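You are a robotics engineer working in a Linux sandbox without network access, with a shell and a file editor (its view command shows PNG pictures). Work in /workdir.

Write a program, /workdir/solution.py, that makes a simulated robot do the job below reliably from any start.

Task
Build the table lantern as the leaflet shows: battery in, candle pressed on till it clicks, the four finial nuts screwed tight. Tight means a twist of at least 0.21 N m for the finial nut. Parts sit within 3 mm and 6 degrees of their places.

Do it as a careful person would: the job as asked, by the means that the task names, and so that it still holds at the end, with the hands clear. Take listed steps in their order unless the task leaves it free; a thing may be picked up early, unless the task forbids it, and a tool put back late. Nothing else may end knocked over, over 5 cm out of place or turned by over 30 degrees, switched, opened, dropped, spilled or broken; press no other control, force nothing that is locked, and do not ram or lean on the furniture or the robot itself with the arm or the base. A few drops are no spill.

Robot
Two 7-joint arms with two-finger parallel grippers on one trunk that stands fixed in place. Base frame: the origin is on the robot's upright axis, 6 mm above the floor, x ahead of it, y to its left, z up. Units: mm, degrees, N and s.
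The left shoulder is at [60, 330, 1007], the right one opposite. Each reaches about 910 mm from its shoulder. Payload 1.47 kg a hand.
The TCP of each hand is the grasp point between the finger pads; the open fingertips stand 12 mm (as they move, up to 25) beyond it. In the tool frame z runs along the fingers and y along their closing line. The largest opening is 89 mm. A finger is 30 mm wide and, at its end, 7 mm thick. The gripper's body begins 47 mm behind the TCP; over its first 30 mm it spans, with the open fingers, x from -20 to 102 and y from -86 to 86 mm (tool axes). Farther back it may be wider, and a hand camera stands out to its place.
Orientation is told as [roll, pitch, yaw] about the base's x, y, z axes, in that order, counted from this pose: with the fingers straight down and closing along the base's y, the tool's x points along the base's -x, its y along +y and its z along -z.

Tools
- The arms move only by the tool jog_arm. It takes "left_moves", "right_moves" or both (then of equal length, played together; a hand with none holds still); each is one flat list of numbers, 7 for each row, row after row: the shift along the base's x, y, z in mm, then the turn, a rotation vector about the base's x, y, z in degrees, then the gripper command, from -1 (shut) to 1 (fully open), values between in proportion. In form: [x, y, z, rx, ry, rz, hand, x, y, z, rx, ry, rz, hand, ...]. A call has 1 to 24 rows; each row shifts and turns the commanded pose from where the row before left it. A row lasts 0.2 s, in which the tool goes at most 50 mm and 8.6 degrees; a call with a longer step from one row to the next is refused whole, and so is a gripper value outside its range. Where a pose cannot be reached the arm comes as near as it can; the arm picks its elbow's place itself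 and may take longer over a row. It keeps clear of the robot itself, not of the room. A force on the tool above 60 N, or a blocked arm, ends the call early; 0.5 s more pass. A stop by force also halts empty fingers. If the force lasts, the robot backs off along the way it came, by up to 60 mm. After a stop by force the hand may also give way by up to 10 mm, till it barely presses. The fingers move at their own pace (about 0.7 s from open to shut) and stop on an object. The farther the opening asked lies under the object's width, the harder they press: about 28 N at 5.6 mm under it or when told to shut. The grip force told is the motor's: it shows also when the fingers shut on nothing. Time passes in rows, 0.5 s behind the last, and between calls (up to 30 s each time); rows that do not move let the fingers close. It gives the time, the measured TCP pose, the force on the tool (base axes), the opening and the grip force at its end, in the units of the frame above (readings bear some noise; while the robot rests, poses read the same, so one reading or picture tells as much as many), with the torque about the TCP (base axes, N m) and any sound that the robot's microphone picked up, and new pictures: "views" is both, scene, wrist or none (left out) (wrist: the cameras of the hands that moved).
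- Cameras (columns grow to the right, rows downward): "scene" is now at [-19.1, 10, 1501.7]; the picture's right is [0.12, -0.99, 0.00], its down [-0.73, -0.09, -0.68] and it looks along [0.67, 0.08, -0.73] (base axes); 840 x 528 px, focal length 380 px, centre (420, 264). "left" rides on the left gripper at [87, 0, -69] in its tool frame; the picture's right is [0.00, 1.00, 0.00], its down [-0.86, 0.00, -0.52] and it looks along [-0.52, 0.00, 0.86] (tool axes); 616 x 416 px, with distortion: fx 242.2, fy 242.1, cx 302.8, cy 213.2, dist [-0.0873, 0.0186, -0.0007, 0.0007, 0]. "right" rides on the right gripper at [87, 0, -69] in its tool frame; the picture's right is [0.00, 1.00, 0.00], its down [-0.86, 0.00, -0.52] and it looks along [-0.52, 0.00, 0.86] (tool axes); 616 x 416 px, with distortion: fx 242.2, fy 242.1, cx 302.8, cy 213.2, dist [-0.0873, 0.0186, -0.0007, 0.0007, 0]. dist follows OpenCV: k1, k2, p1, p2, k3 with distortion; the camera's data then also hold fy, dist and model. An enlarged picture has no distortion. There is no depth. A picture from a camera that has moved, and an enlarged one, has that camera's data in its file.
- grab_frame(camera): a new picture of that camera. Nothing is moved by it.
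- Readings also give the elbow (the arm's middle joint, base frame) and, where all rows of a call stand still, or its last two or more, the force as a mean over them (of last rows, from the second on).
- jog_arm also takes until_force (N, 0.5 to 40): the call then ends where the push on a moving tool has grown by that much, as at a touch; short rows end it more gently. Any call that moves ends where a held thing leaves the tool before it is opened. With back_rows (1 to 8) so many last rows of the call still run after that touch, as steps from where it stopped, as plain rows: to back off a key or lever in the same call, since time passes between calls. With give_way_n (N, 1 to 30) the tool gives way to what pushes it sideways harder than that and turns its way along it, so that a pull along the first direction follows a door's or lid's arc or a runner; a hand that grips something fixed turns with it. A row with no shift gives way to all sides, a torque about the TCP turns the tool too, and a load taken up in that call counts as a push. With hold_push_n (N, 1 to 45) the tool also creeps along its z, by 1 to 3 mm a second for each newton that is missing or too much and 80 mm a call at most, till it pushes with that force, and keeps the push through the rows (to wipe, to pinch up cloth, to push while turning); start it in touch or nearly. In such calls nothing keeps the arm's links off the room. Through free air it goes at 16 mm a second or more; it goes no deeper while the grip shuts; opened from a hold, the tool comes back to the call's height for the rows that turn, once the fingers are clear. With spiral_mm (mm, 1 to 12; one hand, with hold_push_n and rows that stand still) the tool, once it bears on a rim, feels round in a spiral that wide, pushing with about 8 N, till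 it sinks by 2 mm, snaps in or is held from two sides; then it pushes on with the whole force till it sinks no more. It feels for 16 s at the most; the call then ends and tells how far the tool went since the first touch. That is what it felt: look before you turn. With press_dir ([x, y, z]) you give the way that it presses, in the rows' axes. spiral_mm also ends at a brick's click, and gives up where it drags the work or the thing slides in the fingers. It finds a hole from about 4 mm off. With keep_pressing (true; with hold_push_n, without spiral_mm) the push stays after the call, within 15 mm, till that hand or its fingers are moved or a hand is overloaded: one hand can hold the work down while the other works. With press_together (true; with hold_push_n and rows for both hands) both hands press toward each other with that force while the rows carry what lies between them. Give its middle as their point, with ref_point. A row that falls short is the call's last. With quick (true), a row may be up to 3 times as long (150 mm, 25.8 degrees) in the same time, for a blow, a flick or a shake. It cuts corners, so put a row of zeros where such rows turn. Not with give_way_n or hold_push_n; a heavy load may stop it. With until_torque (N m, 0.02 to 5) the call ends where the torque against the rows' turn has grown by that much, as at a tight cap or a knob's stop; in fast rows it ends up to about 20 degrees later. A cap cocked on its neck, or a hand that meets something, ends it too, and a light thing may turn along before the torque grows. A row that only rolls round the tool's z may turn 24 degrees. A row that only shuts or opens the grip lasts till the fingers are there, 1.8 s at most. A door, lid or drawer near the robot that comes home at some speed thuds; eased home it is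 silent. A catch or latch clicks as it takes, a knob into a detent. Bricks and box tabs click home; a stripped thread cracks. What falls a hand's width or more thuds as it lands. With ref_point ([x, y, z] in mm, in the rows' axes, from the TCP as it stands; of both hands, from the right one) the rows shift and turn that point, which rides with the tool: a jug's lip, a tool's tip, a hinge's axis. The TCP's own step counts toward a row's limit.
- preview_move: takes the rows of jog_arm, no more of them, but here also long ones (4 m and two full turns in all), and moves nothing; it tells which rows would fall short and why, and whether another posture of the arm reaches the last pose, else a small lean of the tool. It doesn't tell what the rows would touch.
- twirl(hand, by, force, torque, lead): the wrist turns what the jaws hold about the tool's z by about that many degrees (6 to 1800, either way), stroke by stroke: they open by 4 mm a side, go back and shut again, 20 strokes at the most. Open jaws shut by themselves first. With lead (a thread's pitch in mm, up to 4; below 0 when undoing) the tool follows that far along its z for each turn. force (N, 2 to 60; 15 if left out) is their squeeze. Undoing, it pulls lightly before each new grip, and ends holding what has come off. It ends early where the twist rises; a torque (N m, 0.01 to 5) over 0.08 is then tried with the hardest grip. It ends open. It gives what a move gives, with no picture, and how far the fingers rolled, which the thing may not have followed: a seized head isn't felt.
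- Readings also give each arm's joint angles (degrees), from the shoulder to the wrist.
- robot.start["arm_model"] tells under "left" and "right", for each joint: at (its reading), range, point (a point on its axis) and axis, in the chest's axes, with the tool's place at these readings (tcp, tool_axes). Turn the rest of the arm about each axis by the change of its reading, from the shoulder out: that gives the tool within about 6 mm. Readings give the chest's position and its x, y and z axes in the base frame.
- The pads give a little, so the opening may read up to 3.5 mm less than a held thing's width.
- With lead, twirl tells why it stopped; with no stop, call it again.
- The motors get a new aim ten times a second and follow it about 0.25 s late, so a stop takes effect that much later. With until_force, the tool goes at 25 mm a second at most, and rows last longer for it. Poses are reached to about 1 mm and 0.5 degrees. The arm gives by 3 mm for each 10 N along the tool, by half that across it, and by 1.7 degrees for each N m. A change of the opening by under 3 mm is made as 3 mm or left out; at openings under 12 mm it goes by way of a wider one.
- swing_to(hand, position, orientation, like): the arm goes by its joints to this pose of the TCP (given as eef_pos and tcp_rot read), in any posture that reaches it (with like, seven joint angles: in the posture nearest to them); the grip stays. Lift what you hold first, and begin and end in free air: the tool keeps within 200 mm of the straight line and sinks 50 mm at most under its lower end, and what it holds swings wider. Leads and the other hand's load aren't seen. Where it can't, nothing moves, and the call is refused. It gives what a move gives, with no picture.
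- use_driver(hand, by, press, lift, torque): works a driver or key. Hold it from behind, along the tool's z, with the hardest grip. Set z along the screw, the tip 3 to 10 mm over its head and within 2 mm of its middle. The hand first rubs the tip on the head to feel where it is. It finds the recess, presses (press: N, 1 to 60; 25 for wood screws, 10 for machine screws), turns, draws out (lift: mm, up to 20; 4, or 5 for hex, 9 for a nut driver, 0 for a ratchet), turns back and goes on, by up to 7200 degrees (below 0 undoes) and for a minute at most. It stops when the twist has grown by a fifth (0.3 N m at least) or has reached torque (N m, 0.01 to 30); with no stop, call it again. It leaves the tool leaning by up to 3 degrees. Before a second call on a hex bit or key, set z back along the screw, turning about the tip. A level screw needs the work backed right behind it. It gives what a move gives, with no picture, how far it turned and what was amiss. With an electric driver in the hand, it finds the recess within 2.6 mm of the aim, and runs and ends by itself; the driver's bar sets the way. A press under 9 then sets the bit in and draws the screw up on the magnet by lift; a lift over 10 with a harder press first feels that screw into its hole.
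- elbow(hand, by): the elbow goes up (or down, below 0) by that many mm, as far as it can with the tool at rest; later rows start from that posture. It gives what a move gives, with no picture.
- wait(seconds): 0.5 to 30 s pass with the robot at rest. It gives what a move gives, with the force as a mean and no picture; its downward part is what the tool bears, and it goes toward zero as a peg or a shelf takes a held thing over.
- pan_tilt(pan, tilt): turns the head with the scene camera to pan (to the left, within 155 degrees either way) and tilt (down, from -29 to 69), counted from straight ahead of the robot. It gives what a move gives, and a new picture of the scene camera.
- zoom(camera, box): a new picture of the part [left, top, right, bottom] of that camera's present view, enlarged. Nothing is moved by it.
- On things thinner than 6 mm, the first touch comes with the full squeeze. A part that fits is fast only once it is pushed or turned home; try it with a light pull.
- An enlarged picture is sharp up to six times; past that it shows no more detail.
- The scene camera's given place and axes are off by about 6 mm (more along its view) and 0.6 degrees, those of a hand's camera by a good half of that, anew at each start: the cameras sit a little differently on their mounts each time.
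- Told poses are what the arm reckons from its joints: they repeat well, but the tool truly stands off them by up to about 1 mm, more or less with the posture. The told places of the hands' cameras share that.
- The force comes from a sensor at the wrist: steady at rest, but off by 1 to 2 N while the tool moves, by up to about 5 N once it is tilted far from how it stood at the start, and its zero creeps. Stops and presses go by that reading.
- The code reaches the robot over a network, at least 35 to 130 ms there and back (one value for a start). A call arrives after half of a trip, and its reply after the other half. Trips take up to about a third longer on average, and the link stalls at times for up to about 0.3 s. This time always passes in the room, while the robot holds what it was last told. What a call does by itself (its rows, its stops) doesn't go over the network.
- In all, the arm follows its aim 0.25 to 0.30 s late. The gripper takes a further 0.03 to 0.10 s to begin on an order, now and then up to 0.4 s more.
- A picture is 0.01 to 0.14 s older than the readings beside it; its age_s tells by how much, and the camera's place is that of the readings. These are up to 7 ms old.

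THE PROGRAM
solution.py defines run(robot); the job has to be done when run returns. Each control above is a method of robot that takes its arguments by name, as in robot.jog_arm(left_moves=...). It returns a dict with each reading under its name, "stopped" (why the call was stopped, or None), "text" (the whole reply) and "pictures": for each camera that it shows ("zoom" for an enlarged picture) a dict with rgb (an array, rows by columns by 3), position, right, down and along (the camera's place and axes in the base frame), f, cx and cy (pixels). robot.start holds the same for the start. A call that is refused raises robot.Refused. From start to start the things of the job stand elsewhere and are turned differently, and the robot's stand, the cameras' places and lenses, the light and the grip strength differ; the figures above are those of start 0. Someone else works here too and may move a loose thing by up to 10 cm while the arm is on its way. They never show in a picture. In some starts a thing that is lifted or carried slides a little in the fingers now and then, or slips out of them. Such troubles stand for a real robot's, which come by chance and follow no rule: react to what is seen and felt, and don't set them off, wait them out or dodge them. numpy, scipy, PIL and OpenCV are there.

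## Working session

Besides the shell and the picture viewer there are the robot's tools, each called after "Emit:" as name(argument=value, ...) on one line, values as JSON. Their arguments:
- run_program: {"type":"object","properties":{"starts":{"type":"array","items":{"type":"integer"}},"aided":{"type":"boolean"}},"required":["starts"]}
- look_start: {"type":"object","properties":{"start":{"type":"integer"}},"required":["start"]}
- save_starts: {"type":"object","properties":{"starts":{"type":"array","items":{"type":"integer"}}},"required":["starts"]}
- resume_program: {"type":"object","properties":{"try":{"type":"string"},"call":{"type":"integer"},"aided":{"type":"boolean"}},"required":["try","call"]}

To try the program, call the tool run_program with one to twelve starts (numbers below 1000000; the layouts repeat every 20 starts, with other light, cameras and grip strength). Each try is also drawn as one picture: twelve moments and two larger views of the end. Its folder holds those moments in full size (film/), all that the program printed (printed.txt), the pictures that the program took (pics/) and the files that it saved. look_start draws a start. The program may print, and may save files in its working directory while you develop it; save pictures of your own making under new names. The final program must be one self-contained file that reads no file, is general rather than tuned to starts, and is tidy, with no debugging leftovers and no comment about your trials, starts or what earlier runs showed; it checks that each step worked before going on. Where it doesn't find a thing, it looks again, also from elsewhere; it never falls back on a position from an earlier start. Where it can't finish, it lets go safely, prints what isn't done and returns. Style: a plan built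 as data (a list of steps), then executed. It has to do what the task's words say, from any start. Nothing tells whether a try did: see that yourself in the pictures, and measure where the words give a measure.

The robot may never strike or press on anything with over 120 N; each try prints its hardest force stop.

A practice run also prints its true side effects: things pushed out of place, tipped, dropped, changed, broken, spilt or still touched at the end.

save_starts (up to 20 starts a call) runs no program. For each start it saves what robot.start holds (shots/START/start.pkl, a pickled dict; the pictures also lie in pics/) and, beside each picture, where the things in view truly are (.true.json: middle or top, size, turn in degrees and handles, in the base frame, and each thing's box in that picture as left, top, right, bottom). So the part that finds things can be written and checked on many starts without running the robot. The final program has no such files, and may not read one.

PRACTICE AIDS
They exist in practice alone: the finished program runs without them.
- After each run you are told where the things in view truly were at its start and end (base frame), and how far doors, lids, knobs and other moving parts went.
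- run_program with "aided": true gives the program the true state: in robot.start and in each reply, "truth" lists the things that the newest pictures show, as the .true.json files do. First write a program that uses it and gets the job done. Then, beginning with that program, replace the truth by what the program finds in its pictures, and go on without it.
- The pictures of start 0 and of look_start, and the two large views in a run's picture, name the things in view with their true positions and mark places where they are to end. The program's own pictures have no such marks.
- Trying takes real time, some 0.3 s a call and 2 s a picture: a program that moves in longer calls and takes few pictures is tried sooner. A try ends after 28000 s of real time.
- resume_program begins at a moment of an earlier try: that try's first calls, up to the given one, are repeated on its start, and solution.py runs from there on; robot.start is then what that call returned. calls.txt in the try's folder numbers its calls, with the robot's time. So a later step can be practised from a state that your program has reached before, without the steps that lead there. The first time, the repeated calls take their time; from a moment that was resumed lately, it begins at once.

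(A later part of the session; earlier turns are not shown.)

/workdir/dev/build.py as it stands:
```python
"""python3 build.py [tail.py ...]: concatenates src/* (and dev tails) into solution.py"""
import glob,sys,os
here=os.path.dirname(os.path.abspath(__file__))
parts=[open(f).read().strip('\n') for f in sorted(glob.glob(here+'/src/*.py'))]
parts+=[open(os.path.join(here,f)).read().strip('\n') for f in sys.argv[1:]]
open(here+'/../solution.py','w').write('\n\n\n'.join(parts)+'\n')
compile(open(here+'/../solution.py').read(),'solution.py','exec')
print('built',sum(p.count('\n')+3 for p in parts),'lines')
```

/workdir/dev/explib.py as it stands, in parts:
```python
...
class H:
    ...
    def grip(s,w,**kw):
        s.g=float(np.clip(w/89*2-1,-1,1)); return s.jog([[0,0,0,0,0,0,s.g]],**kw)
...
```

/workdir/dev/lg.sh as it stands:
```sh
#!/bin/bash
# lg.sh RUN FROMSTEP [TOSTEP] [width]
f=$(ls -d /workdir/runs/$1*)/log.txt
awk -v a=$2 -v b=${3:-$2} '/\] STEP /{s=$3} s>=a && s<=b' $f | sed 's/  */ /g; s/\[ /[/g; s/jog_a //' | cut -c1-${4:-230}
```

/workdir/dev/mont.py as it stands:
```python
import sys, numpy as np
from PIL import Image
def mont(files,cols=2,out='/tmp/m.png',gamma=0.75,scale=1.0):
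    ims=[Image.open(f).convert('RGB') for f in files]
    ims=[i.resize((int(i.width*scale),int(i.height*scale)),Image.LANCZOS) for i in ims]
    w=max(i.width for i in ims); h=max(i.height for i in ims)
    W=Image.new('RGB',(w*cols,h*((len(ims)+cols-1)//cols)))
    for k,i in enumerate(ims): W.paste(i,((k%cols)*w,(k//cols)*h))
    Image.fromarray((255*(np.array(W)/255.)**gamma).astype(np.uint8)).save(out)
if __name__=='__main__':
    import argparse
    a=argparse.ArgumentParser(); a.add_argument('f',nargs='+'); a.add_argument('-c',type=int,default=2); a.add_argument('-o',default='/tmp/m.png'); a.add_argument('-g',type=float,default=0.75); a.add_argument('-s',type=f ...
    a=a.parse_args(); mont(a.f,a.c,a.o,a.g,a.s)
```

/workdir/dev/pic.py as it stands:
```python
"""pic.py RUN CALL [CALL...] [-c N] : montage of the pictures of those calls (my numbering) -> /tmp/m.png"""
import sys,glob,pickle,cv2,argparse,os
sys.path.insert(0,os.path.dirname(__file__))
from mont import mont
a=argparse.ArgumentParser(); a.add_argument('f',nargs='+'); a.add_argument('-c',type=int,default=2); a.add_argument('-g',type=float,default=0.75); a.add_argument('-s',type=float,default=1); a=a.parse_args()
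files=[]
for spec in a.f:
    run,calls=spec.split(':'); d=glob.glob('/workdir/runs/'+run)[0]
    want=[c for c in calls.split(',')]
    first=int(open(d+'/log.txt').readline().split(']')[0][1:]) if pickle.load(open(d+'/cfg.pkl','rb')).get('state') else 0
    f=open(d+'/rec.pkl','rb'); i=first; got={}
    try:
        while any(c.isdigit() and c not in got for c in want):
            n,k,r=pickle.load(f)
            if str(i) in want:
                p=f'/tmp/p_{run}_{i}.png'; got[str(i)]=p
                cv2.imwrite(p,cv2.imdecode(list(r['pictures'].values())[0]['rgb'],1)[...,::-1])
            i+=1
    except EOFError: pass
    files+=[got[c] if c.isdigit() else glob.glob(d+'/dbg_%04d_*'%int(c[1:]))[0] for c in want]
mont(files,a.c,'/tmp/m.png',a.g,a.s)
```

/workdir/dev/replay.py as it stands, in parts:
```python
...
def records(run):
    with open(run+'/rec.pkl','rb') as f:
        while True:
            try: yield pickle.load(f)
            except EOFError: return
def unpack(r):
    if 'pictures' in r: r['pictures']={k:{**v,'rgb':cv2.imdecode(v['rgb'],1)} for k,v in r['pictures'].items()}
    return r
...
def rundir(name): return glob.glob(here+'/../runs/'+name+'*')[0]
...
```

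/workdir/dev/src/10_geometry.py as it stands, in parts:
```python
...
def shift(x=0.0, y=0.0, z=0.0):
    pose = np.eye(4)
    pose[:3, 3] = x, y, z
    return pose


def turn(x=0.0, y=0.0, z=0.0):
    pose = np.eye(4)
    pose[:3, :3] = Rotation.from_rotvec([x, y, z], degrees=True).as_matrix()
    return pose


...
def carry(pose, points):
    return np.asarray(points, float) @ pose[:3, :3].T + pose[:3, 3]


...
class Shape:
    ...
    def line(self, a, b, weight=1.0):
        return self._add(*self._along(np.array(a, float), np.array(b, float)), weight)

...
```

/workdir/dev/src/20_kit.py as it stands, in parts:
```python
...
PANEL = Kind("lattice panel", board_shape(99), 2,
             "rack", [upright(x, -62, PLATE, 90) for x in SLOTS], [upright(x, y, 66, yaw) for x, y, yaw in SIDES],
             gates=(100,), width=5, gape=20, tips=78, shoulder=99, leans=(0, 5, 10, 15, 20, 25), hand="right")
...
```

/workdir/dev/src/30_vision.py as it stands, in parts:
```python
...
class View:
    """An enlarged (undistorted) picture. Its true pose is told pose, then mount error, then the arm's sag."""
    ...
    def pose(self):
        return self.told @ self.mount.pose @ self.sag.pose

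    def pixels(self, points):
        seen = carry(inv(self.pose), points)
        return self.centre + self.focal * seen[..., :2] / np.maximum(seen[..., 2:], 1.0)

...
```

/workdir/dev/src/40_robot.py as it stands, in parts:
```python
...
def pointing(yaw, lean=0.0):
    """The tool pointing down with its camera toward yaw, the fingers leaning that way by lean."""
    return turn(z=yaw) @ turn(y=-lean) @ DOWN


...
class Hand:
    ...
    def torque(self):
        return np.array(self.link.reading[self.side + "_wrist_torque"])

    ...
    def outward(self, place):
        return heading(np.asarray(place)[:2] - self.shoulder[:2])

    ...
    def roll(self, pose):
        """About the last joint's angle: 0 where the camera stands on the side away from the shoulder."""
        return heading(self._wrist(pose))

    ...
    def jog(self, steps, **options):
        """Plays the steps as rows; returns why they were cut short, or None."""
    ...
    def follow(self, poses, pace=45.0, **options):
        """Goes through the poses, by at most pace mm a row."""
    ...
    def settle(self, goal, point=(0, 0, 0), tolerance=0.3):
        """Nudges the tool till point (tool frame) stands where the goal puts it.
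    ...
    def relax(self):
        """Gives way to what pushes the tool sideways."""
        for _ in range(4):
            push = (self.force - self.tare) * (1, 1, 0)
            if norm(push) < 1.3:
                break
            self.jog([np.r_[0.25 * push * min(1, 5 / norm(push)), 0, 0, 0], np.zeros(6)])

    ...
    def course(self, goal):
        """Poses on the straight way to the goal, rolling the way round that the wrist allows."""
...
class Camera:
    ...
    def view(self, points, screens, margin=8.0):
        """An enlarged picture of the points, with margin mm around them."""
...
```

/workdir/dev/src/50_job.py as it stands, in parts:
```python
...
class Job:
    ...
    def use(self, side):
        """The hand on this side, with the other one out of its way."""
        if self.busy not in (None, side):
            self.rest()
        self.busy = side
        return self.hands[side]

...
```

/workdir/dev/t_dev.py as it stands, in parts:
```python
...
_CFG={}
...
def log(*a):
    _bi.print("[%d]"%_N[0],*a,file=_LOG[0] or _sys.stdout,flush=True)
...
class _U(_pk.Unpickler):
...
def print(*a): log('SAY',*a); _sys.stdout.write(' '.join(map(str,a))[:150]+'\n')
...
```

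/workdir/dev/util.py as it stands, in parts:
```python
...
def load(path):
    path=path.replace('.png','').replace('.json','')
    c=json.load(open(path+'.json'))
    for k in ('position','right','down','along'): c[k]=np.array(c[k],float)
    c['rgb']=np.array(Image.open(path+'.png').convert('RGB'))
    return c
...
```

```bash
cd /workdir/dev; cat > c.py <<'E'
def _exp(job):
    h=job.use('left'); h.asked=36
    job.link('pan_tilt',pan=-120,tilt=-20); job.link('grab_frame',camera='right')
    P0=h.pose
    def ang():
        r=job.link('grab_frame',camera='left')
        return [(t['name'][-4:],t['yaw'],t['centre'][:2]) for t in r['truth'] if t['centre'][2]>925 or 'base' in t['name']]
    c0=np.array(ang()[1][2])
    def home(extra=np.eye(4)):
        c=np.array(ang()[1][2])-c0
        g=shift(*P0[:3,3]+(*c,0))@pointing(h.outward(P0[:3,3])+70)
        h.follow(h.course(g)[1:]+[g@extra]); h.settle(g@extra); h.tare=h.force
    def meas(tag):
        h.grip(36); log(tag,ang(),job.link.sounds)
    def rows(d,n): return [np.r_[0,0,0,0,0,-d]]*n
    def slow(n=16,**o):
        t0=h.torque[2]; h.grip(0); h.relax(); tw=[]
        for i in range(n):
            h.jog(rows(3,1)+rows(0,1),**o); tw.append(h.torque[2]-t0)
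        log(np.array(tw),h.opening)
    r=job.link('twirl',hand='left',by=300,force=60,torque=0.3,lead=1.0); log(r['text'][-150:]); meas('twirl')
    for tag,extra in (('high',shift(z=-9)),('tiltx',turn(x=4)),('tilty',shift(z=-1)@turn(y=6))):
        home(extra); slow(); meas(tag)
    home(shift(x=15)); slow(ref_point=(-15*h.pose[:3,0]).tolist(),n=6); meas('edge')
    for d,n in ((8,16),(8,16),(23,7),(23,7),(23,7)):
        home(); h.grip(0); h.relax(); h.jog(rows(d,n)); meas(f'{d} {n}')
    home(turn(x=4)); h.grip(0); h.relax(); h.jog(rows(8,16)); meas('tilt 8')
_CFG.update(state="/workdir/runs/030_start14/state_18.pkl",until=0,pre=_exp)
E
python3 build.py t_dev.py c.py
```

```text
built 1609 lines
```

Emit:
resume_program(try="030_start14", call=668, aided=true)

```text
start 14: the program ran to its end; ended at 1129 s after 6 calls; force stops 0; side effects: none; picture: runs/033_start14/film.png
truly, at the start (base frame, mm): lantern base middle [781.0, 46.0, 839.0], turned -85.0 degrees; lantern battery middle [771.0, 344.0, 765.0], turned -90.0 degrees; grooved post middle [615.0, 300.0, 825.0], turned -90.0 degrees; skirt board middle [572.0, -169.0, 773.0], turned -84.0 degrees; lattice panel middle [585.0, -292.0, 804.0], turned -84.0 degrees; grooved post middle [615.0, 235.0, 825.0], turned -90.0 degrees; skirt board middle [622.0, -164.0, 773.0], turned -84.0 degrees; lattice panel middle [635.0, -287.0, 804.0], turned -84.0 degrees; grooved post middle [550.0, 300.0, 825.0], turned -90.0 degrees; skirt board middle [672.0, -158.0, 773.0], turned -84.0 degrees; lattice panel middle [685.0, -282.0, 804.0], turned -84.0 degrees; grooved post middle [550.0, 235.0, 825.0], turned -90.0 degrees; skirt board middle [721.0, -153.0, 773.0], turned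 -84.0 degrees; lattice panel middle [734.0, -277.0, 804.0], turned -84.0 degrees; top frame middle [596.0, 408.0, 768.0], turned -90.0 degrees; lantern roof middle [746.0, 431.0, 777.0], turned -90.0 degrees
truly, at the end (base frame, mm): lantern base middle [584.0, 26.0, 839.0], turned -87.0 degrees; grooved post middle [529.0, 75.0, 841.0], turned -89.0 degrees; skirt board middle [636.0, 29.0, 793.0], turned 93.0 degrees; lattice panel middle [636.0, 29.0, 860.0], turned 93.0 degrees; grooved post middle [534.0, -28.0, 841.0], turned -87.0 degrees; skirt board middle [581.0, 78.0, 793.0], turned 3.0 degrees; lattice panel middle [582.0, 78.0, 860.0], turned 3.0 degrees; grooved post middle [633.0, 81.0, 841.0], turned -87.0 degrees; skirt board middle [586.0, -25.0, 793.0], turned 3.0 degrees; lattice panel middle [587.0, -26.0, 860.0], turned 4.0 degrees; grooved post middle [638.0, -23.0, 841.0], turned -87.0 degrees; skirt board middle [532.0, 24.0, 793.0], turned -86.0 degrees; lattice panel middle [531.0, 23.0, 860.0], turned 93.0 degrees; top frame middle [584.0, 26.0, 916.0], turned -87.0 degrees; lantern roof middle [746.0, 431.0, 777.0], turned -90.0 degrees; electric candle middle [584.0, 26.0, 814.0], turned -87.0 degrees
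Traceback (most recent call last):
  File "solution.py", line 1576, in run
    try: _main(_Rec(robot),_CFG)
         ~~~~~^^^^^^^^^^^^^^^^^^
  File "solution.py", line 1570, in _main
    if cfg.get('pre'): cfg['pre'](job)
                       ~~~~~~~~~~^^^^^
  File "solution.py", line 1602, in _exp
    home(extra); slow(); meas(tag)
    ~~~~^^^^^^^
  File "solution.py", line 1589, in home
    c=np.array(ang()[1][2])-c0
               ~~~~~^^^
IndexError: list index out of range
```

```bash
cd /workdir; grep -v '\] *\. ' runs/033_start14/log.txt | cut -c1-240
```

```text
[650] : [0.1, -0.1, 1007.0]
chest axes: [[1.0, 0.0, 0.0], [0.0, 1.0, 0.0], [0.0, 0.0, 1.0]]
head pan, tilt: [-119.9, -19.9]
fingers rolled: 300.0
strokes: 3
[651] twirl [('base', -87.0, [584.0, 26.0])] []
[652] Traceback (most recent call last):
  File "solution.py", line 1576, in run
    try: _main(_Rec(robot),_CFG)
         ~~~~~^^^^^^^^^^^^^^^^^^
  File "solution.py", line 1570, in _main
    if cfg.get('pre'): cfg['pre'](job)
                       ~~~~~~~~~~^^^^^
  File "solution.py", line 1602, in _exp
    home(extra); slow(); meas(tag)
    ~~~~^^^^^^^
  File "solution.py", line 1589, in home
    c=np.array(ang()[1][2])-c0
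               ~~~~~^^^
IndexError: list index out of range
```

```bash
cd /workdir/dev; python3 - <<'E'
s=open('c.py').read()
s=s.replace("""        r=job.link('grab_frame',camera='left')
        return [(t['name'][-4:],t['yaw'],t['centre'][:2]) for t in r['truth'] if t['centre'][2]>925 or 'base' in t['name']]
""","""        for to in (70,0,120,-60):
            b=h.roll(h.pose)-to; h.jog([np.r_[0,0,0,b/12*h.pose[:3,2]]]*12+[np.zeros(6)])
            r=job.link('grab_frame',camera='left')
            a=[(t['name'][-4:],t['yaw'],t['centre'][:2]) for t in r['truth'] if t['centre'][2]>925 or 'base' in t['name']]
            if len(a)>1: break
        return a
""").replace("ang()[1][2]","ang()[0][2]")
open('c.py','w').write(s)
E
python3 build.py t_dev.py c.py
```

```text
built 1613 lines
```

Emit:
resume_program(try="030_start14", call=668, aided=true)

```text
start 14: the program ran to its end; ended at 1381 s after 201 calls; force stops 0; side effects: none; picture: runs/034_start14/film.png
truly, at the start (base frame, mm): lantern base middle [781.0, 46.0, 839.0], turned -85.0 degrees; lantern battery middle [771.0, 344.0, 765.0], turned -90.0 degrees; grooved post middle [615.0, 300.0, 825.0], turned -90.0 degrees; skirt board middle [572.0, -169.0, 773.0], turned -84.0 degrees; lattice panel middle [585.0, -292.0, 804.0], turned -84.0 degrees; grooved post middle [615.0, 235.0, 825.0], turned -90.0 degrees; skirt board middle [622.0, -164.0, 773.0], turned -84.0 degrees; lattice panel middle [635.0, -287.0, 804.0], turned -84.0 degrees; grooved post middle [550.0, 300.0, 825.0], turned -90.0 degrees; skirt board middle [672.0, -158.0, 773.0], turned -84.0 degrees; lattice panel middle [685.0, -282.0, 804.0], turned -84.0 degrees; grooved post middle [550.0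, 235.0, 825.0], turned -90.0 degrees; skirt board middle [721.0, -153.0, 773.0], turned -84.0 degrees; lattice panel middle [734.0, -277.0, 804.0], turned -84.0 degrees; top frame middle [596.0, 408.0, 768.0], turned -90.0 degrees; lantern roof middle [746.0, 431.0, 777.0], turned -90.0 degrees
truly, at the end (base frame, mm): lantern base middle [577.0, 28.0, 839.0], turned -88.0 degrees; grooved post middle [524.0, 78.0, 841.0], turned -90.0 degrees; skirt board middle [630.0, 30.0, 793.0], turned 92.0 degrees; lattice panel middle [630.0, 30.0, 860.0], turned 91.0 degrees; grooved post middle [527.0, -25.0, 841.0], turned -88.0 degrees; grooved post middle [628.0, 81.0, 841.0], turned -88.0 degrees; skirt board middle [579.0, -24.0, 793.0], turned 2.0 degrees; lattice panel middle [578.0, -24.0, 860.0], turned 2.0 degrees; grooved post middle [631.0, -22.0, 841.0], turned -89.0 degrees; skirt board middle [525.0, 27.0, 793.0], turned -88.0 degrees; lattice panel middle [525.0, 26.0, 860.0], turned 92.0 degrees; top frame middle [578.0, 28.0, 916.0], turned -88.0 degrees; finial nut middle [631.0, -22.0, 935.0], turned -127.0 degrees; panel rack middle [654.0, -223.0, 756.0], turned -84.0 degrees; lantern parts board middle [661.0, 330.0, 765.0], turned -90.0 degrees; lantern leaflet middle [905.0, -317.0, 878.0], turned -88.0 degrees
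The lantern is built.
```

```bash
cd /workdir; grep -v '\] *\. ' runs/034_start14/log.txt | cut -c1-240
```

```text
[651] : [0.1, -0.1, 1007.0]
chest axes: [[1.0, 0.0, 0.0], [0.0, 1.0, 0.0], [0.0, 0.0, 1.0]]
head pan, tilt: [-119.9, -19.9]
fingers rolled: 300.0
strokes: 3
[653] twirl [('base', -86.0, [584.0, 27.0]), (' nut', -123.0, [639.0, -22.0])] []
[684] [ 0.06  0.09  0.1   0.1   0.12  0.1  -0.03  0.11  0.1   0.11  0.12  0.11  0.09  0.1   0.1   0.1 ] 14.8
[687] high [('base', -86.0, [584.0, 26.0]), (' nut', -123.0, [639.0, -22.0])] []
[712] [0.02 0.13 0.18 0.22 0.19 0.19 0.17 0.15 0.13 0.12 0.08 0.   0.06 0.02 0.05 0.06] 22.7
[715] tiltx [('base', -86.0, [584.0, 27.0]), (' nut', -124.0, [639.0, -22.0])] []
[737] [0.14 0.11 0.13 0.18 0.19 0.18 0.19 0.14 0.13 0.12 0.06 0.07 0.04 0.01 0.1  0.17] 22.4
[740] tilty [('base', -87.0, [584.0, 27.0]), (' nut', -124.0, [639.0, -22.0])] []
[751] [0.12 0.18 0.12 0.18 0.01 0.01] 0.0
[754] edge [('base', -89.0, [577.0, 26.0]), (' nut', -127.0, [630.0, -26.0])] []
[764] 8 16 [('base', -89.0, [577.0, 26.0]), (' nut', -127.0, [630.0, -25.0])] []
[782] 8 16 [('base', -89.0, [578.0, 26.0]), (' nut', -127.0, [631.0, -25.0])] []
[797] 23 7 [('base', -88.0, [578.0, 27.0]), (' nut', -127.0, [632.0, -24.0])] []
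[817] 23 7 [('base', -88.0, [578.0, 27.0]), (' nut', -127.0, [632.0, -24.0])] []
[835] 23 7 [('base', -89.0, [578.0, 27.0]), (' nut', -127.0, [631.0, -24.0])] []
[847] tilt 8 [('base', -88.0, [577.0, 28.0]), (' nut', -127.0, [631.0, -22.0])] []
[847] SAY The lantern is built.
[847] END t 1380.6 cpu 1 real 381
```

```bash
cd /workdir; for r in 030_start{7,8,11,12,13,14,19} 023_start{3,4}; do echo $r $(grep -E 'twists' runs/$r/log.txt | head -1 | cut -c1-120); dev/lg.sh $r 18 18 | grep 'fit lantern' | sed -n '2p;$p' | cut -c1-90; done; python3 - <<'E'
import pickle,glob,numpy as np
for d in sorted(glob.glob('/workdir/runs/030_*'))+sorted(glob.glob('/workdir/runs/023_*')):
    f=open(d+'/rec.pkl','rb'); F=[]; W={}
    prev=None
    try:
        i=0
        while True:
            n,k,r=pickle.load(f); i+=1
            for s in ('left','right'):
                if s+'_moves' in k and 'refused' not in r:
                    m=np.reshape(k[s+'_moves'],(-1,7)); w=r[s+'_grip_width']
                    if i<130 and 3<w<9 and np.abs(m[:,:2]).sum()>20: F.append(np.hypot(*r[s+'_contact_force'][:2]))
                    if len(m)==3 and 13<m[:,2].sum()<14.5 and m[0,6]==-1: W.setdefault(round(w/3)*3,[]).append(r[s+'_contact_force'][2])
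    except EOFError: pass
    print(d[-11:],np.round(F,1),{k:round(np.mean(v),1) for k,v in W.items()})
E
```

```text
030_start7 [682] twists [0. 0.28 0.38]
[668] fit lantern sup [0.68 0.79] [573.68 33.52 748.81 -0. 0. -0.76] moved [0.29 0.34 -0.0
[687] fit lantern sup [0.65 0.81] [573.33 32.86 748.68 -0. 0. -1.11] moved [-0.35 -0.86 -0
030_start8 [737] twists [0. 0.2 0.26 0.21 0.25 0.18 0.15 0.19 0.27 0.29 0.27 0.27 0.35]
[717] fit lantern sup [0.57 0.77] [568.45 18.87 734.12 -0. 0. -0.66] moved [-0.45 0.09 -0.
[742] fit lantern sup [0.63 0.76] [568.67 18.05 734.26 -0. 0. -1. ] moved [0.16 -0.63 -0.2
030_start11 [730] twists [0. 0.1 0.2 0.15 0.2 0.19 0.17 0.14 0.26 0.2 0.19 0.07 0.12 0.12 0.12 0.15 0.12]
[703] fit lantern sup [0.56 0.81] [567.98 26.45 731.24 0. 0. 1.45] moved [-0.21 0.05 -0.24
[776] fit lantern sup [0.77 0.81] [568.59 26.36 731.15 0. 0. 1.35] moved [0.7 -0.17 -0.09 
030_start12 [703] twists [0. 0.19 0.2 0.22 0.39]
[686] fit lantern sup [0.61 0.8 ] [579.33 24.31 741.62 -0. 0. 1.39] moved [0.13 -0.01 -0.0
[708] fit lantern sup [0.66 0.8 ] [580.1 22.64 741.85 -0. 0. 0.95] moved [0.67 -1.7 -0.02 
030_start13 [732] twists [0. 0.17 0.23 0.16 0.16 0.22 0.19 0.22 0.22 0.26 0.26 0.2 0.34 0.36]
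[709] fit lantern sup [0.63 0.81] [565.36 21.23 747.67 0. 0. 1.25] moved [-0.45 -0.11 0.11
[737] fit lantern sup [0.68 0.8 ] [565.51 20.96 747.21 0. 0. 1.01] moved [0.13 -0.36 -0.49
030_start14 [687] twists [0. 0.13 0.13 0.16 0.13 0.18 0.15 0.2 0.15 0.14 0.06 0.06 0.07 0.06 0.04 0.07 0.07]
[662] fit lantern sup [0.64 0.79] [583.22 26.86 743.44 -0. 0. 3.43] moved [0.02 0.2 -0.34 
[662] fit lantern sup [0.64 0.79] [583.22 26.86 743.44 -0. 0. 3.43] moved [0.02 0.2 -0.34 
030_start19 [679] twists [0. 0.08 0.19 0.14 0.16 0.17 0.21 0.24 0.21 0.18 0.18 0.17 0.14 0.08 0.08 0.09 0.13]
[644] fit lantern sup [0.44 0.76] [575.46 24.95 729.81 0. -0. 1.82] moved [0.11 0.18 -0.23
[726] fit lantern sup [0.58 0.78] [576.29 24.86 730.18 0. -0. 1.84] moved [0.87 -0.01 0.11
023_start3 [715] twists [0.2 0.08 0.2 0.28 0.24 0.32 0.32 0.34] 0.32666666666666666
[699] fit lantern sup [0.71 0.77] [576.92 22.24 729.55 -0. 0. 1.93] moved [0.05 0.14 -0.03
[720] fit lantern sup [0.67 0.79] [577. 21.88 729.84 -0. 0. 1.92] moved [-0.09 -0.34 0.14 
023_start4 [701] twists [0.06 0.11 0.11 0.05 0.11 0.14 0.18 0.14 0.11 0.2 0.18 0.2 0.28 0.16] 0.22
[677] fit lantern sup [0.66 0.77] [583.51 37.06 741.18 -0. 0. 4.06] moved [-0.41 0.16 -0.1
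[677] fit lantern sup [0.66 0.77] [583.51 37.06 741.18 -0. 0. 4.06] moved [-0.41 0.16 -0.1
030_start10 [3.2 1.5 2.6 2.8 3.2] {30: np.float64(-0.6), 45: np.float64(-0.2), 21: np.float64(-0.3), 6: np.float64(-0.6), 33: np.float64(-0.7), 24: np.float64(-0.5)}
030_start11 [12.1  9.2 11.3 11.4 12.6  8.3 12.9  9.8 13.4 15.3 10.3] {30: np.float64(-0.6), 45: np.float64(0.4), 21: np.float64(0.0), 6: np.float64(-0.5), 33: np.float64(-0.2), 24: np.float64(-0.6)}
030_start12 [3.4 2.6 2.8 3.2 2.2 3.  1.6] {30: np.float64(-0.4), 45: np.float64(-0.5), 21: np.float64(-0.3), 6: np.float64(-0.5), 33: np.float64(-1.6), 24: np.float64(-0.6)}
030_start13 [5.2 3.1 4.8 2.8 4.7 5.2 3.9] {30: np.float64(-1.2), 45: np.float64(-1.1), 21: np.float64(-1.1), 6: np.float64(-0.3), 33: np.float64(-1.4), 24: np.float64(-1.2)}
030_start14 [2.2 1.5 2.2 1.1 2.1 0.9] {30: np.float64(-0.8), 45: np.float64(-0.9), 21: np.float64(-0.8), 6: np.float64(-0.2), 33: np.float64(-1.3), 24: np.float64(-1.2)}
030_start15 [4.5 5.4 3.9 5.7 4.8 5.5 5.4 5.6 5.6] {30: np.float64(-0.3), 45: np.float64(-0.2), 21: np.float64(-0.2)}
030_start16 [5.  6.  4.1 6.3 3.8 5.8] {30: np.float64(0.2), 45: np.float64(0.2), 21: np.float64(0.3), 6: np.float64(-1.1)}
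030_start17 [4.9 4.5 4.7 3.7 3.6 3.8 5.1 4.1 4.7 3.2] {30: np.float64(-0.4), 45: np.float64(-0.4), 21: np.float64(-0.2), 6: np.float64(-0.1)}
030_start18 [7.5 6.3 6.7 5.5 7.7 5.1 5.8] {30: np.float64(-0.3), 45: np.float64(-0.1), 21: np.float64(-0.2), 6: np.float64(-0.5), 33: np.float64(-0.9), 24: np.float64(-0.4)}
030_start19 [1.8 2.9 2.6 2.6 2.2 4.1] {30: np.float64(-0.4), 21: np.float64(-0.8), 6: np.float64(-0.2), 33: np.float64(-1.4), 24: np.float64(-1.0)}
/030_start7 [6.1 6.1 4.9 6.3 5.9 3.4 6.4] {30: np.float64(-1.4), 45: np.float64(-1.2), 21: np.float64(-0.9), 6: np.float64(-0.2), 33: np.float64(-1.1), 24: np.float64(-1.2)}
/030_start8 [4.1 2.7 3.5 4.  3.7 2.8] {30: np.float64(-0.9), 45: np.float64(-0.5), 21: np.float64(-0.8), 6: np.float64(-0.5), 33: np.float64(-1.7), 24: np.float64(-1.1)}
/023_start2 [3.3 4.3 3.9 3.2 4.  2.6 4.8] {30: np.float64(-0.7), 45: np.float64(-0.9), 21: np.float64(-0.1), 6: np.float64(-0.3)}
/023_start3 [6.6 6.6 5.7 6.4 6.5 6.4 6.1] {30: np.float64(-0.2), 45: np.float64(-0.2), 21: np.float64(-0.5), 6: np.float64(-0.2), 33: np.float64(-1.0), 24: np.float64(-0.6)}
/023_start4 [4.6 3.2 4.8 3.9 4.1 3.  5.1] {30: np.float64(-0.4), 45: np.float64(-0.4), 21: np.float64(-0.2), 24: np.float64(0.4), 6: np.float64(-0.6), 33: np.float64(-0.1)}
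/023_start6 [4.7 5.2 4.7 3.9 3.9 4.3 4.7] {30: np.float64(-0.2), 45: np.float64(-1.0), 21: np.float64(-0.5), 6: np.float64(-0.2)}
```

```bash
cd /workdir; cat dev/slides.py | head -30; for p in 022 023 030; do python3 dev/slides.py $p | cut -c1-260; done; grep -B3 'slipped' runs/030_start10/log.txt runs/02[23]_start2/log.txt | cut -c1-230
```

```text
import sys,re,glob,numpy as np
for d in sorted(sum([glob.glob('/workdir/runs/'+a+'*') for a in sys.argv[1:]],[])):
    out=[];first=False;step=None
    for l in open(d+'/log.txt'):
        if '] STEP ' in l: step=int(l.split()[2]); first=True
        if step is None or step<3: continue
        m=re.search(r'\] (fit|track) (\w+) .*moved \[(.*)\]',l)
        if m:
            v=np.array(m[3].split(),float)
            if m[1]=='fit' and first and m[2]!='lantern':
                first=False
                if np.linalg.norm(v[:3])>2.2 or np.linalg.norm(v[3:])>1.5: out.append(f'slide {step} {m[2]} {v.round(1)}')
            elif m[1]=='track' and np.linalg.norm(v[:3])>3.5 or m[2]=='lantern' and np.linalg.norm(v[:3])>3: out.append(f'moved {step} {m[2]} {v.round(1)}')
        if 'SAY' in l or 'thud' in l or 'crack' in l: out.append(f'{step} '+re.sub(r'\s+',' ',l)[:110])
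    print(d.split('/')[-1],'last step',step); print('\n'.join('   '+re.sub(r'\s+',' ',o) for o in out))
022_start2 last step 3
   3 [155] . jog_a l 18 [-185.8 -380.8 181.8] t 251.6 [610.8, 75.4, 980.0] [0.0, 0.3, -178.7] F [0.1, 0.3, 0.1] w 0
   3 [155] SAY battery in: the left hand was stopped on its way: stopped in row 16 (left hand): the held thing left
   3 [158] SAY Not done: battery in; candle pressed on; post 1; post 2; post 3; post 4; skirt board 1; skirt board 
022_start3 last step 6
   6 [262] SAY post 2: the post sticks on its way down 
   6 [265] SAY Not done: post 2; post 3; post 4; skirt board 1; skirt board 2; skirt board 3; skirt board 4; lattic
022_start4 last step 3
   3 [132] SAY battery in: jog_arm was refused: row 1 steps farther than a row can; nothing moved 
   3 [135] SAY Not done: battery in; candle pressed on; post 1; post 2; post 3; post 4; skirt board 1; skirt board 
022_start5 last step 6
   6 [274] SAY post 2: the post sticks on its way down 
   6 [277] SAY Not done: post 2; post 3; post 4; skirt board 1; skirt board 2; skirt board 3; skirt board 4; lattic
022_start6 last step 6
   6 [263] SAY post 2: the post sticks on its way down 
   6 [266] SAY Not done: post 2; post 3; post 4; skirt board 1; skirt board 2; skirt board 3; skirt board 4; lattic
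022_start7 last step 3
   3 [129] SAY battery in: jog_arm was refused: row 1 steps farther than a row can; nothing moved 
   3 [132] SAY Not done: battery in; candle pressed on; post 1; post 2; post 3; post 4; skirt board 1; skirt board 
022_start8 last step 3
   3 [140] SAY battery in: jog_arm was refused: row 1 steps farther than a row can; nothing moved 
   3 [143] SAY Not done: battery in; candle pressed on; post 1; post 2; post 3; post 4; skirt board 1; skirt board 
022_start9 last step 6
   slide 6 post [-0. 0.1 -3.2 0. -0.4 0. ]
   6 [276] SAY post 2: the post sticks on its way down 
   6 [279] SAY Not done: post 2; post 3; post 4; skirt board 1; skirt board 2; skirt board 3; skirt board 4; lattic
023_start2 last step 11
   slide 11 board [ 1.4 0.3 -1.6 -0.6 -3.3 0. ]
   11 [526] SAY skirt board 3: the skirt board does not go in 
   11 [529] SAY Not done: skirt board 3; skirt board 4; lattice panel 1; lattice panel 2; lattice panel 3; lattice p
023_start3 last step 23
   23 [869] SAY The lantern is built. 
023_start4 last step 23
   slide 17 frame [-0.4 -2.3 -0.3 -0.1 0. -0.1]
   18 [754] SAY finial nut 1 tight: the nut does not get tight 
   19 [861] SAY finial nut 2 tight: the nut does not get tight 
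   20 [977] SAY finial nut 3 tight: the nut does not get tight 
   23 [1089] SAY The lantern is built. 
023_start6 last step 11
   11 [516] SAY skirt board 3: the skirt board does not go in 
   11 [519] SAY Not done: skirt board 3; skirt board 4; lattice panel 1; lattice panel 2; lattice panel 3; lattice p
030_start10 last step 23
   slide 17 frame [ 0.3 -2.2 0. -0.1 0. 0.1]
   18 [678] SAY finial nut 1 tight: the finial nut has slipped out of the fingers 
   19 [695] SAY finial nut 2 tight: the finial nut has slipped out of the fingers 
   23 [807] SAY The lantern is built. 
030_start11 last step 23
   23 [898] SAY The lantern is built. 
030_start12 last step 23
   23 [841] SAY The lantern is built. 
030_start13 last step 23
   slide 12 board [ 1. -0.7 -2.4 -0.8 -2.4 0.2]
   slide 14 panel [-0.1 0.1 -3.9 0.1 0.1 -0. ]
   slide 16 panel [-1.1 1.4 -0.3 1.5 0.2 -0.5]
   23 [858] SAY The lantern is built. 
030_start14 last step 23
   18 [810] SAY finial nut 1 tight: the nut does not get tight 
   23 [927] SAY The lantern is built. 
030_start15 last step 5
   slide 5 post [ 0.1 -1.1 2.6 0. 0.6 0.7]
   5 [348] SAY post 1: the post does not go in 
   5 [351] SAY Not done: post 1; post 2; post 3; post 4; skirt board 1; skirt board 2; skirt board 3; skirt board 4
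030_start16 last step 14
   9 [380] SAY skirt board 1: no grip was found for the skirt board 
   slide 14 panel [ 4.5 2.8 1.7 1. -2.1 2. ]
   14 [541] SAY lattice panel 2: the lattice panel does not go in 
   14 [544] SAY Not done: lattice panel 2; lattice panel 3; lattice panel 4; top frame; finial nut 1 tight; finial n
030_start17 last step 14
   moved 14 panel [-9.2 0.5 -0. 0. -0. -0. ]
   slide 14 panel [ 0.9 0.1 0.8 0.1 -1.6 -0.3]
   14 [566] SAY lattice panel 2: the lattice panel met something on its way down 
   14 [569] SAY Not done: lattice panel 2; lattice panel 3; lattice panel 4; top frame; finial nut 1 tight; finial n
030_start18 last step 23
   slide 9 board [-0.2 0.6 -0.1 1.7 -0.4 -0.3]
   18 [678] SAY finial nut 1 tight: no grip was found for the finial nut 
   23 [809] SAY The lantern is built. 
030_start19 last step 23
   moved 4 candle [ 7.6 6.9 -0. 0. -0. -0. ]
   4 [216] SAY candle pressed on: the candle is not where it was 
   moved 14 panel [ 7.1 0.2 -0.1 0.4 0. -0. ]
   slide 14 panel [-8.4 0.2 0. 0.1 3. -0.2]
   21 [794] SAY finial nut 4 tight: the left hand does not get to its place 
   23 [835] SAY The lantern is built. 
030_start7 last step 23
   slide 17 frame [-0.5 -2.2 -0.2 -0.1 0.1 -0.2]
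   23 [824] SAY The lantern is built. 
030_start8 last step 23
   4 [274] SAY candle pressed on: the candle does not click 
   moved 20 nut [-3.5 4.3 -0. 0. -0. 0. ]
   20 [776] SAY finial nut 3 tight: the finial nut is not where it was 
   moved 21 nut [-3.2 -2.9 -0. 0. -0. 0. ]
   21 [787] SAY finial nut 4 tight: the finial nut is not where it was 
   23 [826] SAY The lantern is built. 
runs/030_start10/log.txt-[676]   . jog_a l 1 [0. 0. 0.]  t 958.7 [714.0, 230.6, 774.5] [0.0, 0.1, 179.7] F [0.2, -0.1, 0.3] w 22.7 
runs/030_start10/log.txt-[677]   . jog_a l 3 [ 0.  0. 14.]  t 960.0 [714.1, 230.8, 788.4] [0.0, 0.1, 179.7] F [0.1, -0.2, -0.3] w 22.7 
runs/030_start10/log.txt-[678]   . jog_a l 15 [ -87.1 -268.9  182.2]  t 961.5 [714.1, 230.8, 943.3] [0.1, 0.0, 179.7] F [0.2, -0.2, -0.3] w 0.0 STOP 5 (left hand): the held thing left the tool; the commanded pose is now the measur
runs/030_start10/log.txt:[678] SAY finial nut 1 tight: the finial nut has slipped out of the fingers
--
runs/030_start10/log.txt-[693]   . jog_a l 1 [0. 0. 0.]  t 982.8 [715.2, 290.2, 773.7] [0.0, -0.1, 179.6] F [0.2, -0.5, 0.3] w 22.7 
runs/030_start10/log.txt-[694]   . jog_a l 3 [ 0.  0. 14.]  t 984.0 [714.5, 289.8, 788.0] [0.0, -0.1, 179.6] F [0.1, -0.3, -0.4] w 22.7 
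runs/030_start10/log.txt-[695]   . jog_a l 14 [ -81.9 -224.3  181.8]  t 985.7 [714.9, 290.2, 953.8] [0.0, 0.0, 179.6] F [0.1, -0.1, 0.1] w 0.0 STOP 5 (left hand): the held thing left the tool; the commanded pose is now the measure
runs/030_start10/log.txt:[695] SAY finial nut 2 tight: the finial nut has slipped out of the fingers
```

```bash
cd /workdir; for r in 16 17 19; do dev/lg.sh 030_start$r 14 14 170 | grep -v '\] \. ' | head -9; done
```

```text
[495] STEP 14 lattice panel 2 t 682.6 cpu 38 real 916
[498] track panel (8, 5) sup 0.83 [668.99 -240. 750.6 -0.23 -0.24 92.09] moved [-0.13 -0.68 -0.13 -0.3 -0. -0.01]
[509] fit panel sup [0.4 0.7] [614.21 113.38 947.93 0.9 -2.28 -1.08] moved [4.51 2.83 1.71 0.96 -2.06 2.03]
[509] fit lantern sup [0.64 0.63] [605.42 58.56 740.94 -0. 0. -3.27] moved [-0.17 -0.4 0.95 -0. -0. 0.02]
[513] fit panel sup [0.29 0.74] [609.54 110.74 920.64 0.06 -0.27 -2.95] moved [0.51 -0.54 -0.32 -0.33 -0.01 0.28]
[513] fit lantern sup [0.57 0.6 ] [605.78 58.36 740.63 -0. 0. -3.29] moved [0.37 -0.19 -0.31 0. -0. -0.02]
[513] fit panel sup [0.27 0.74] [609.12 110.31 920.66 -0.14 -0.04 -3.62] moved [-0.4 -0.45 0.02 -0.2 0.23 -0.67]
[513] fit body sup [0.61 0.71] [605.66 58.66 740.47 -0. 0. -3.34] moved [-0.14 0.3 -0.16 0. 0. -0.05]
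[519] aimed [0.2 0.27 102.48 -0.23 -0.04 -0.31]
[553] STEP 14 lattice panel 2 t 804.4 cpu 44 real 1075
[557] track panel (8, 5) sup 0.68 [632.04 -356.98 744.54 0.04 0.04 93.54] moved [-9.24 0.51 -0.02 0.05 -0. -0. ]
[565] fit panel sup [0.46 0.71] [578.09 45.61 941. 0.07 -1.87 1.51] moved [0.88 0.1 0.76 0.14 -1.58 -0.33]
[565] fit lantern sup [0.7 0.72] [578.35 -5.93 734.54 -0. 0. 1.7 ] moved [-0.05 0.25 -0.15 -0. 0. -0.03]
[566] SAY lattice panel 2: the lattice panel met something on its way down
[569] SAY Not done: lattice panel 2; lattice panel 3; lattice panel 4; top frame; finial nut 1 tight; finial nut 2 tight; finial nut 3 tight; finial nut 4 tight; roof; ha
[569] END t 832.7 cpu 45 real 1109
[489] STEP 14 lattice panel 2 t 669.1 cpu 39 real 893
[492] track panel (8, 5) sup 0.71 [639.79 -292.89 740.16 0.31 0.27 82.19] moved [7.06 0.15 -0.11 0.38 0. -0.04]
[500] fit panel sup [0.73 0.72] [567.63 77.92 935.3 0.8 2.2 1.15] moved [-8.41 0.24 0.03 0.13 3. -0.16]
[500] fit lantern sup [0.74 0.69] [575.04 25.98 729.95 0. 0. 1.53] moved [-0.8 0.69 0.03 0. -0. 0.11]
[504] fit panel sup [0.82 0.73] [573.33 77.92 910.44 -0.16 0.15 1.61] moved [-0.24 -0.16 0.05 0.02 0.25 -0.1 ]
[504] fit lantern sup [0.7 0.68] [574.9 25.99 730.08 0. 0. 1.47] moved [-0.14 0.01 0.13 0. -0. -0.07]
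[504] fit panel sup [0.82 0.73] [573.3 77.9 910.33 -0.16 0.21 1.63] moved [-0.03 -0.01 -0.12 0. 0.06 0.01]
[504] fit body sup [0.77 0.79] [575.08 25.92 729.92 0. 0. 1.55] moved [0.18 -0.07 -0.16 -0. 0. 0.08]
[514] aimed [0.23 0.43 102.49 0.24 -0.19 0.1 ]
```

```bash
cd /workdir; python3 dev/pic.py 030_start17:557,564 030_start16:508,509 -c 2 -s 1 -g 0.7
```

```text
(no output)
```

View /tmp/m.png

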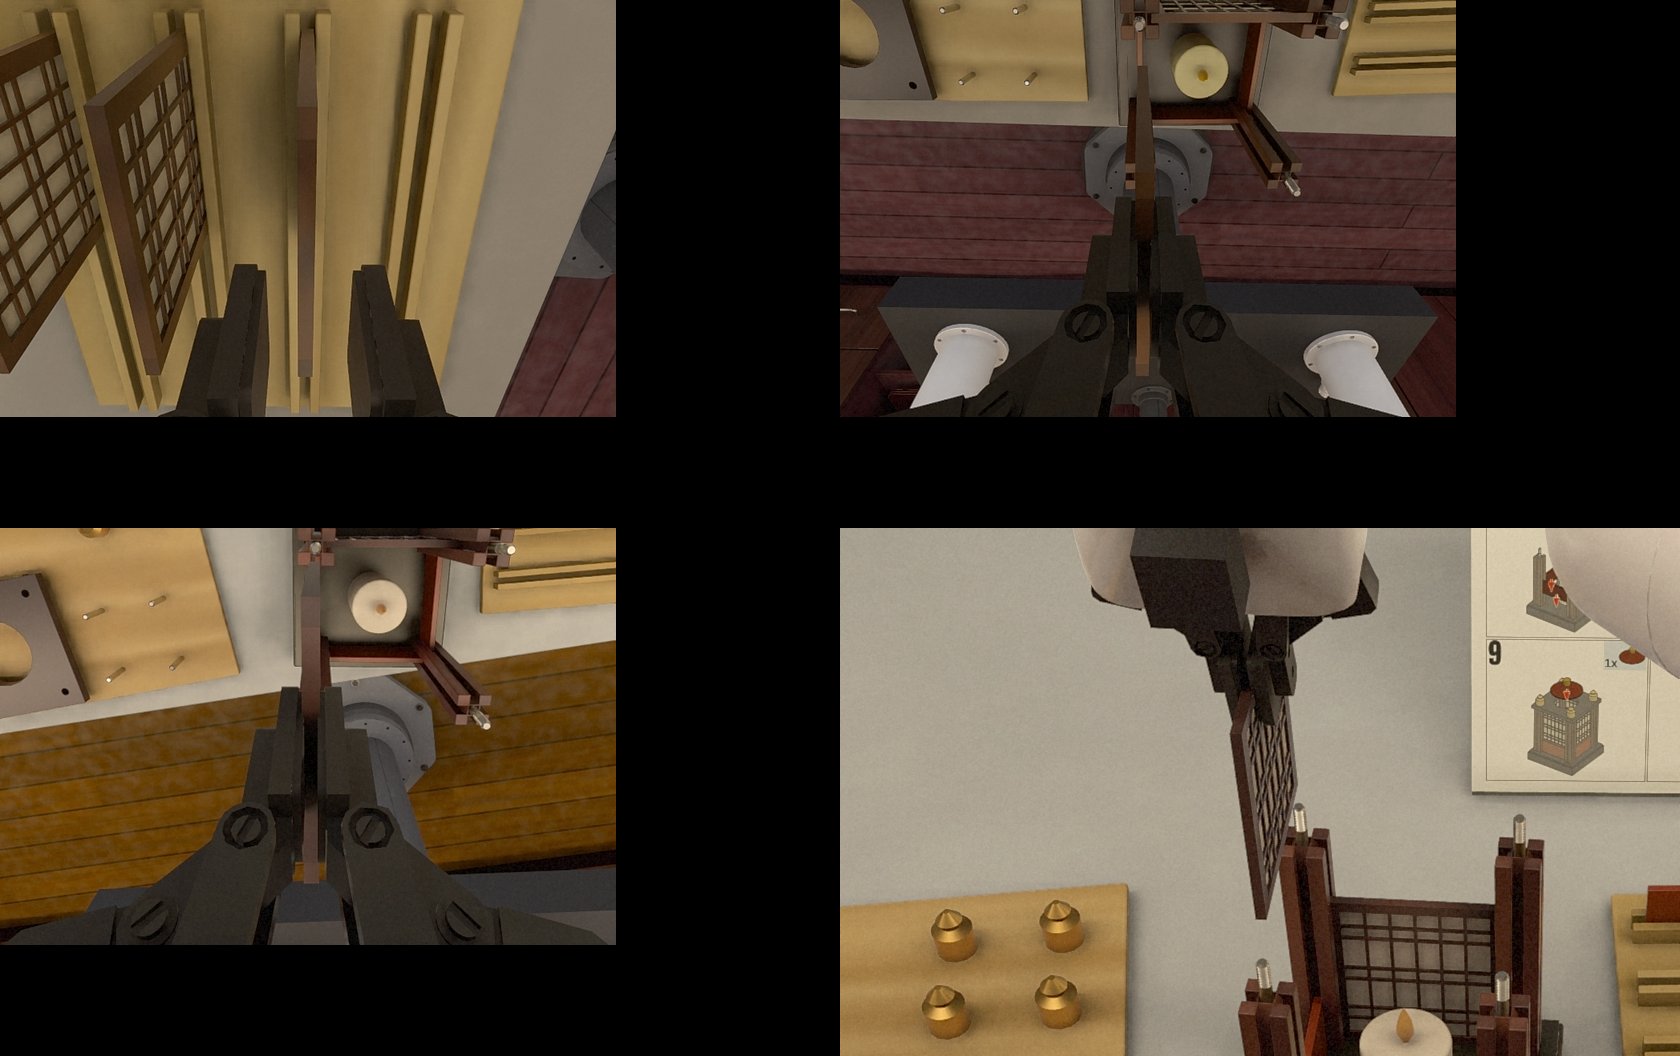

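```bash
cd /workdir; cat dev/replay.py; cat dev/o_plan.py; grep -ho 'heard: [^|]*' runs/030*/log.txt | sort | uniq -c; grep -h 'heard' runs/030_start12/log.txt | cut -c1-60; dev/lg.sh 030_start12 22 22 120 | grep -v '\] \. ' | head -3; nproc
```

```text
"""python3 replay.py RUN [STEP [UNTIL]]: replays a recorded try offline with the present source (pictures go to /tmp/rp)"""
import glob,sys,os,pickle,numpy as np,cv2
here=os.path.dirname(os.path.abspath(__file__))
for f in sorted(glob.glob(here+'/src/*.py'))+[here+'/t_dev.py']: exec(compile(open(f).read(),f,'exec'))
class Diverged(BaseException): pass
def records(run):
    with open(run+'/rec.pkl','rb') as f:
        while True:
            try: yield pickle.load(f)
            except EOFError: return
def unpack(r):
    if 'pictures' in r: r['pictures']={k:{**v,'rgb':cv2.imdecode(v['rgb'],1)} for k,v in r['pictures'].items()}
    return r
class Replay:
    class Refused(Exception): pass
    def __init__(s,run,skip=0):
        s.it=records(run); s.start=unpack(next(s.it)[2])
        for _ in range(skip): s.start={**s.start,**{k:v for k,v in next(s.it)[2].items() if k!='pictures'}}
    def __getattr__(s,name):
        def call(**kw):
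            n,k,r=next(s.it,(None,None,None)); _N[0]+=1
            if n!=name or k.get('camera')!=kw.get('camera'): raise Diverged('%d: recorded %s, asked %s'%(_N[0],n,name))
            if 'refused' in r: raise s.Refused(r['refused'])
            if VERBOSE: _note(name,k,r)
            return unpack(r)
        return call
VERBOSE=False
def rundir(name): return glob.glob(here+'/../runs/'+name+'*')[0]
def restore(name,step):
    run_=rundir(name); cfg=pickle.load(open(run_+'/cfg.pkl','rb'))
    def count(p):
        u=_U(open(p,'rb')); u.link=None; return u.load()[0]
    path=run_+'/state_%02d.pkl'%step
    return Replay(run_,count(path)-(count(cfg['state']) if cfg.get('state') else 0)),path
def scratch():
    os.makedirs('/tmp/rp',exist_ok=True); os.chdir('/tmp/rp')
    for f in glob.glob('*'): os.remove(f)
if __name__=='__main__':
    a=sys.argv[1:]; step=int(a[1]) if len(a)>1 else 0
    robot,path=restore(a[0],step); scratch()
    try: _main(robot,{'state':path,'until':int(a[2]) if len(a)>2 else step+1})
    except Diverged as e: log('DIVERGED',e)
# offline: plans all grasps on the true layouts
import replay; from replay import *
import pickle,json,time
def make(k,at=(580,20,0)):
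    class R: start=pickle.load(open('../shots/%d/start.pkl'%k,'rb'))
    job=Job(R); T={}
    for f in glob.glob('../shots/%d/pics/*.true.json'%k):
        for t in json.load(open(f))['things']: T.setdefault(t['name'],[]).append(t)
    z=T['lantern base'][0]['foot_top_z'][0]; job.table=z; job.lantern=Body(BASE,upright(at[0],at[1],z,at[2]))
    for n,kind in (('top frame',FRAME),('lantern roof',ROOF),('lantern battery',BATTERY)):
        if n in T: t=T[n][0]; tray=upright(*t['centre'][:2],z,t['yaw']+90)@shift(*-kind.homes[0][:2,3]); break
    bs=[(t,62) for t in T.get('skirt board',[])]+[(t,-62) for t in T.get('lattice panel',[])]
    ps=np.array([(turn(z=-(t['yaw']+90))@shift(*t['centre']))[:2,3]-(0,y) for t,y in bs]); yaw=bs[0][0]['yaw']+90
    rack=turn(z=yaw)@shift(ps[:,0].min()+75,ps[:,1].mean(),z)
    job.stores={'tray':Body(TRAY,tray),'rack':Body(RACK,rack)}
    job.loose=[Part(kind,job.stores[kind.store].pose@h) for kind in KINDS for h in kind.homes]
    return job
if __name__=='__main__':
  for k in map(int,sys.argv[1:]):
    job=make(k); out=[]; t=time.time()
    for kind in KINDS:
        o=kind.name.split()[-1][:4]+':'
        for seat in kind.seats:
            parts=[p for p in job.loose if p.kind is kind]
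            for part in parts:
                way=plan_way(job,part,seat,part.pose)
                if way: break
            else:
                part=parts[0]
                try:
                    w=plan_nearer(job,part,seat); o+='N%d(%d)'%(round(tilt_of(w.hold@DOWN)),norm(w.put[:3,3]-part.place)); part.pose=w.put; way=plan_way(job,part,seat,part.pose)
                except Setback as e: o+='FAIL '; way=None
            if way: o+='%d%s%s '%(round(tilt_of(way.hold@DOWN)),'t%d'%round(tilt_of(way.take)) if tilt_of(way.take)>1 else '','f%d'%way.fall if way.fall else '')
            job.loose.remove(part); job.lantern.shape=Shape().include(job.lantern.shape).include(kind.shape,seat)
        out.append(o)
    log(k,' '.join(out),'%.0fs'%(time.time()-t))
      7 heard: snap
      4 heard: snap 
[271]   . jog_a l 2 [-0.6  0.4 -2. ]  t 362.8 [579.8, 24.3, 
[809] STEP 22 roof t 1249.4 cpu 58 real 1821
[813] track roof (8, 0) sup 0.75 [768.85 419.47 752.53 0. 0. -1.9 ] moved [-0.43 -0.39 0.71 0. 0. 0. ]
[821] fit roof sup [0.73 0.77] [579.31 22.76 963.34 0.32 0.46 -28.41] moved [0.13 -0.31 0.62 0.29 0.12 0. ]
2
```

```bash
cd /workdir/dev; cat > o_tray.py <<'E'
import replay; from replay import *
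def ortho(view,pose,xr,yr,s):
    xs,ys=np.meshgrid(np.arange(*xr,1/s),np.arange(yr[1],yr[0],-1/s))
    px=view.pixels(carry(pose,np.stack([xs,ys,0*xs],-1))).astype(np.float32)
    im=cv2.remap((255*(view.rgb/255)**0.7).astype(np.uint8),px,None,cv2.INTER_CUBIC)
    for x in range(xr[0],xr[1],10 if s>4 else 20): cv2.putText(im,str(x),(int((x-xr[0])*s),22),0,0.35,(0,255,0)); cv2.line(im,(int((x-xr[0])*s),0),(int((x-xr[0])*s),10),(0,255,0))
    for y in range(yr[0],yr[1],10 if s>4 else 20): cv2.putText(im,str(y),(12,int((yr[1]-y)*s)),0,0.35,(0,255,0)); cv2.line(im,(0,int((yr[1]-y)*s)),(10,int((yr[1]-y)*s)),(0,255,0))
    return im
run_=rundir('030_start10')
u=replay._U(open(run_+'/state_03.pkl','rb')); u.link=None; n,job=u.load()
ims=[]
for i,(nm,k,r) in enumerate(records(run_)):
    if nm=='zoom' and k['camera']=='scene' and (i==n or 678<i<690):
        v=View(unpack(r)['pictures']['zoom'],job.cameras['scene'].mount)
        if i==n: p=[p for p in job.loose if p.kind is PANEL][0]; ims.append(ortho(v,p.pose@shift(y=2.5)@turn(x=90),(-50,50),(-10,110),6))
        else: ims.append(ortho(v,job.stores['tray'].pose@shift(z=10),(-160,160),(-160,160),2.25))
cv2.imwrite('/tmp/m.png',np.concatenate(ims,1)[...,::-1])
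E
python3 o_tray.py
```

```text
(no output)
```

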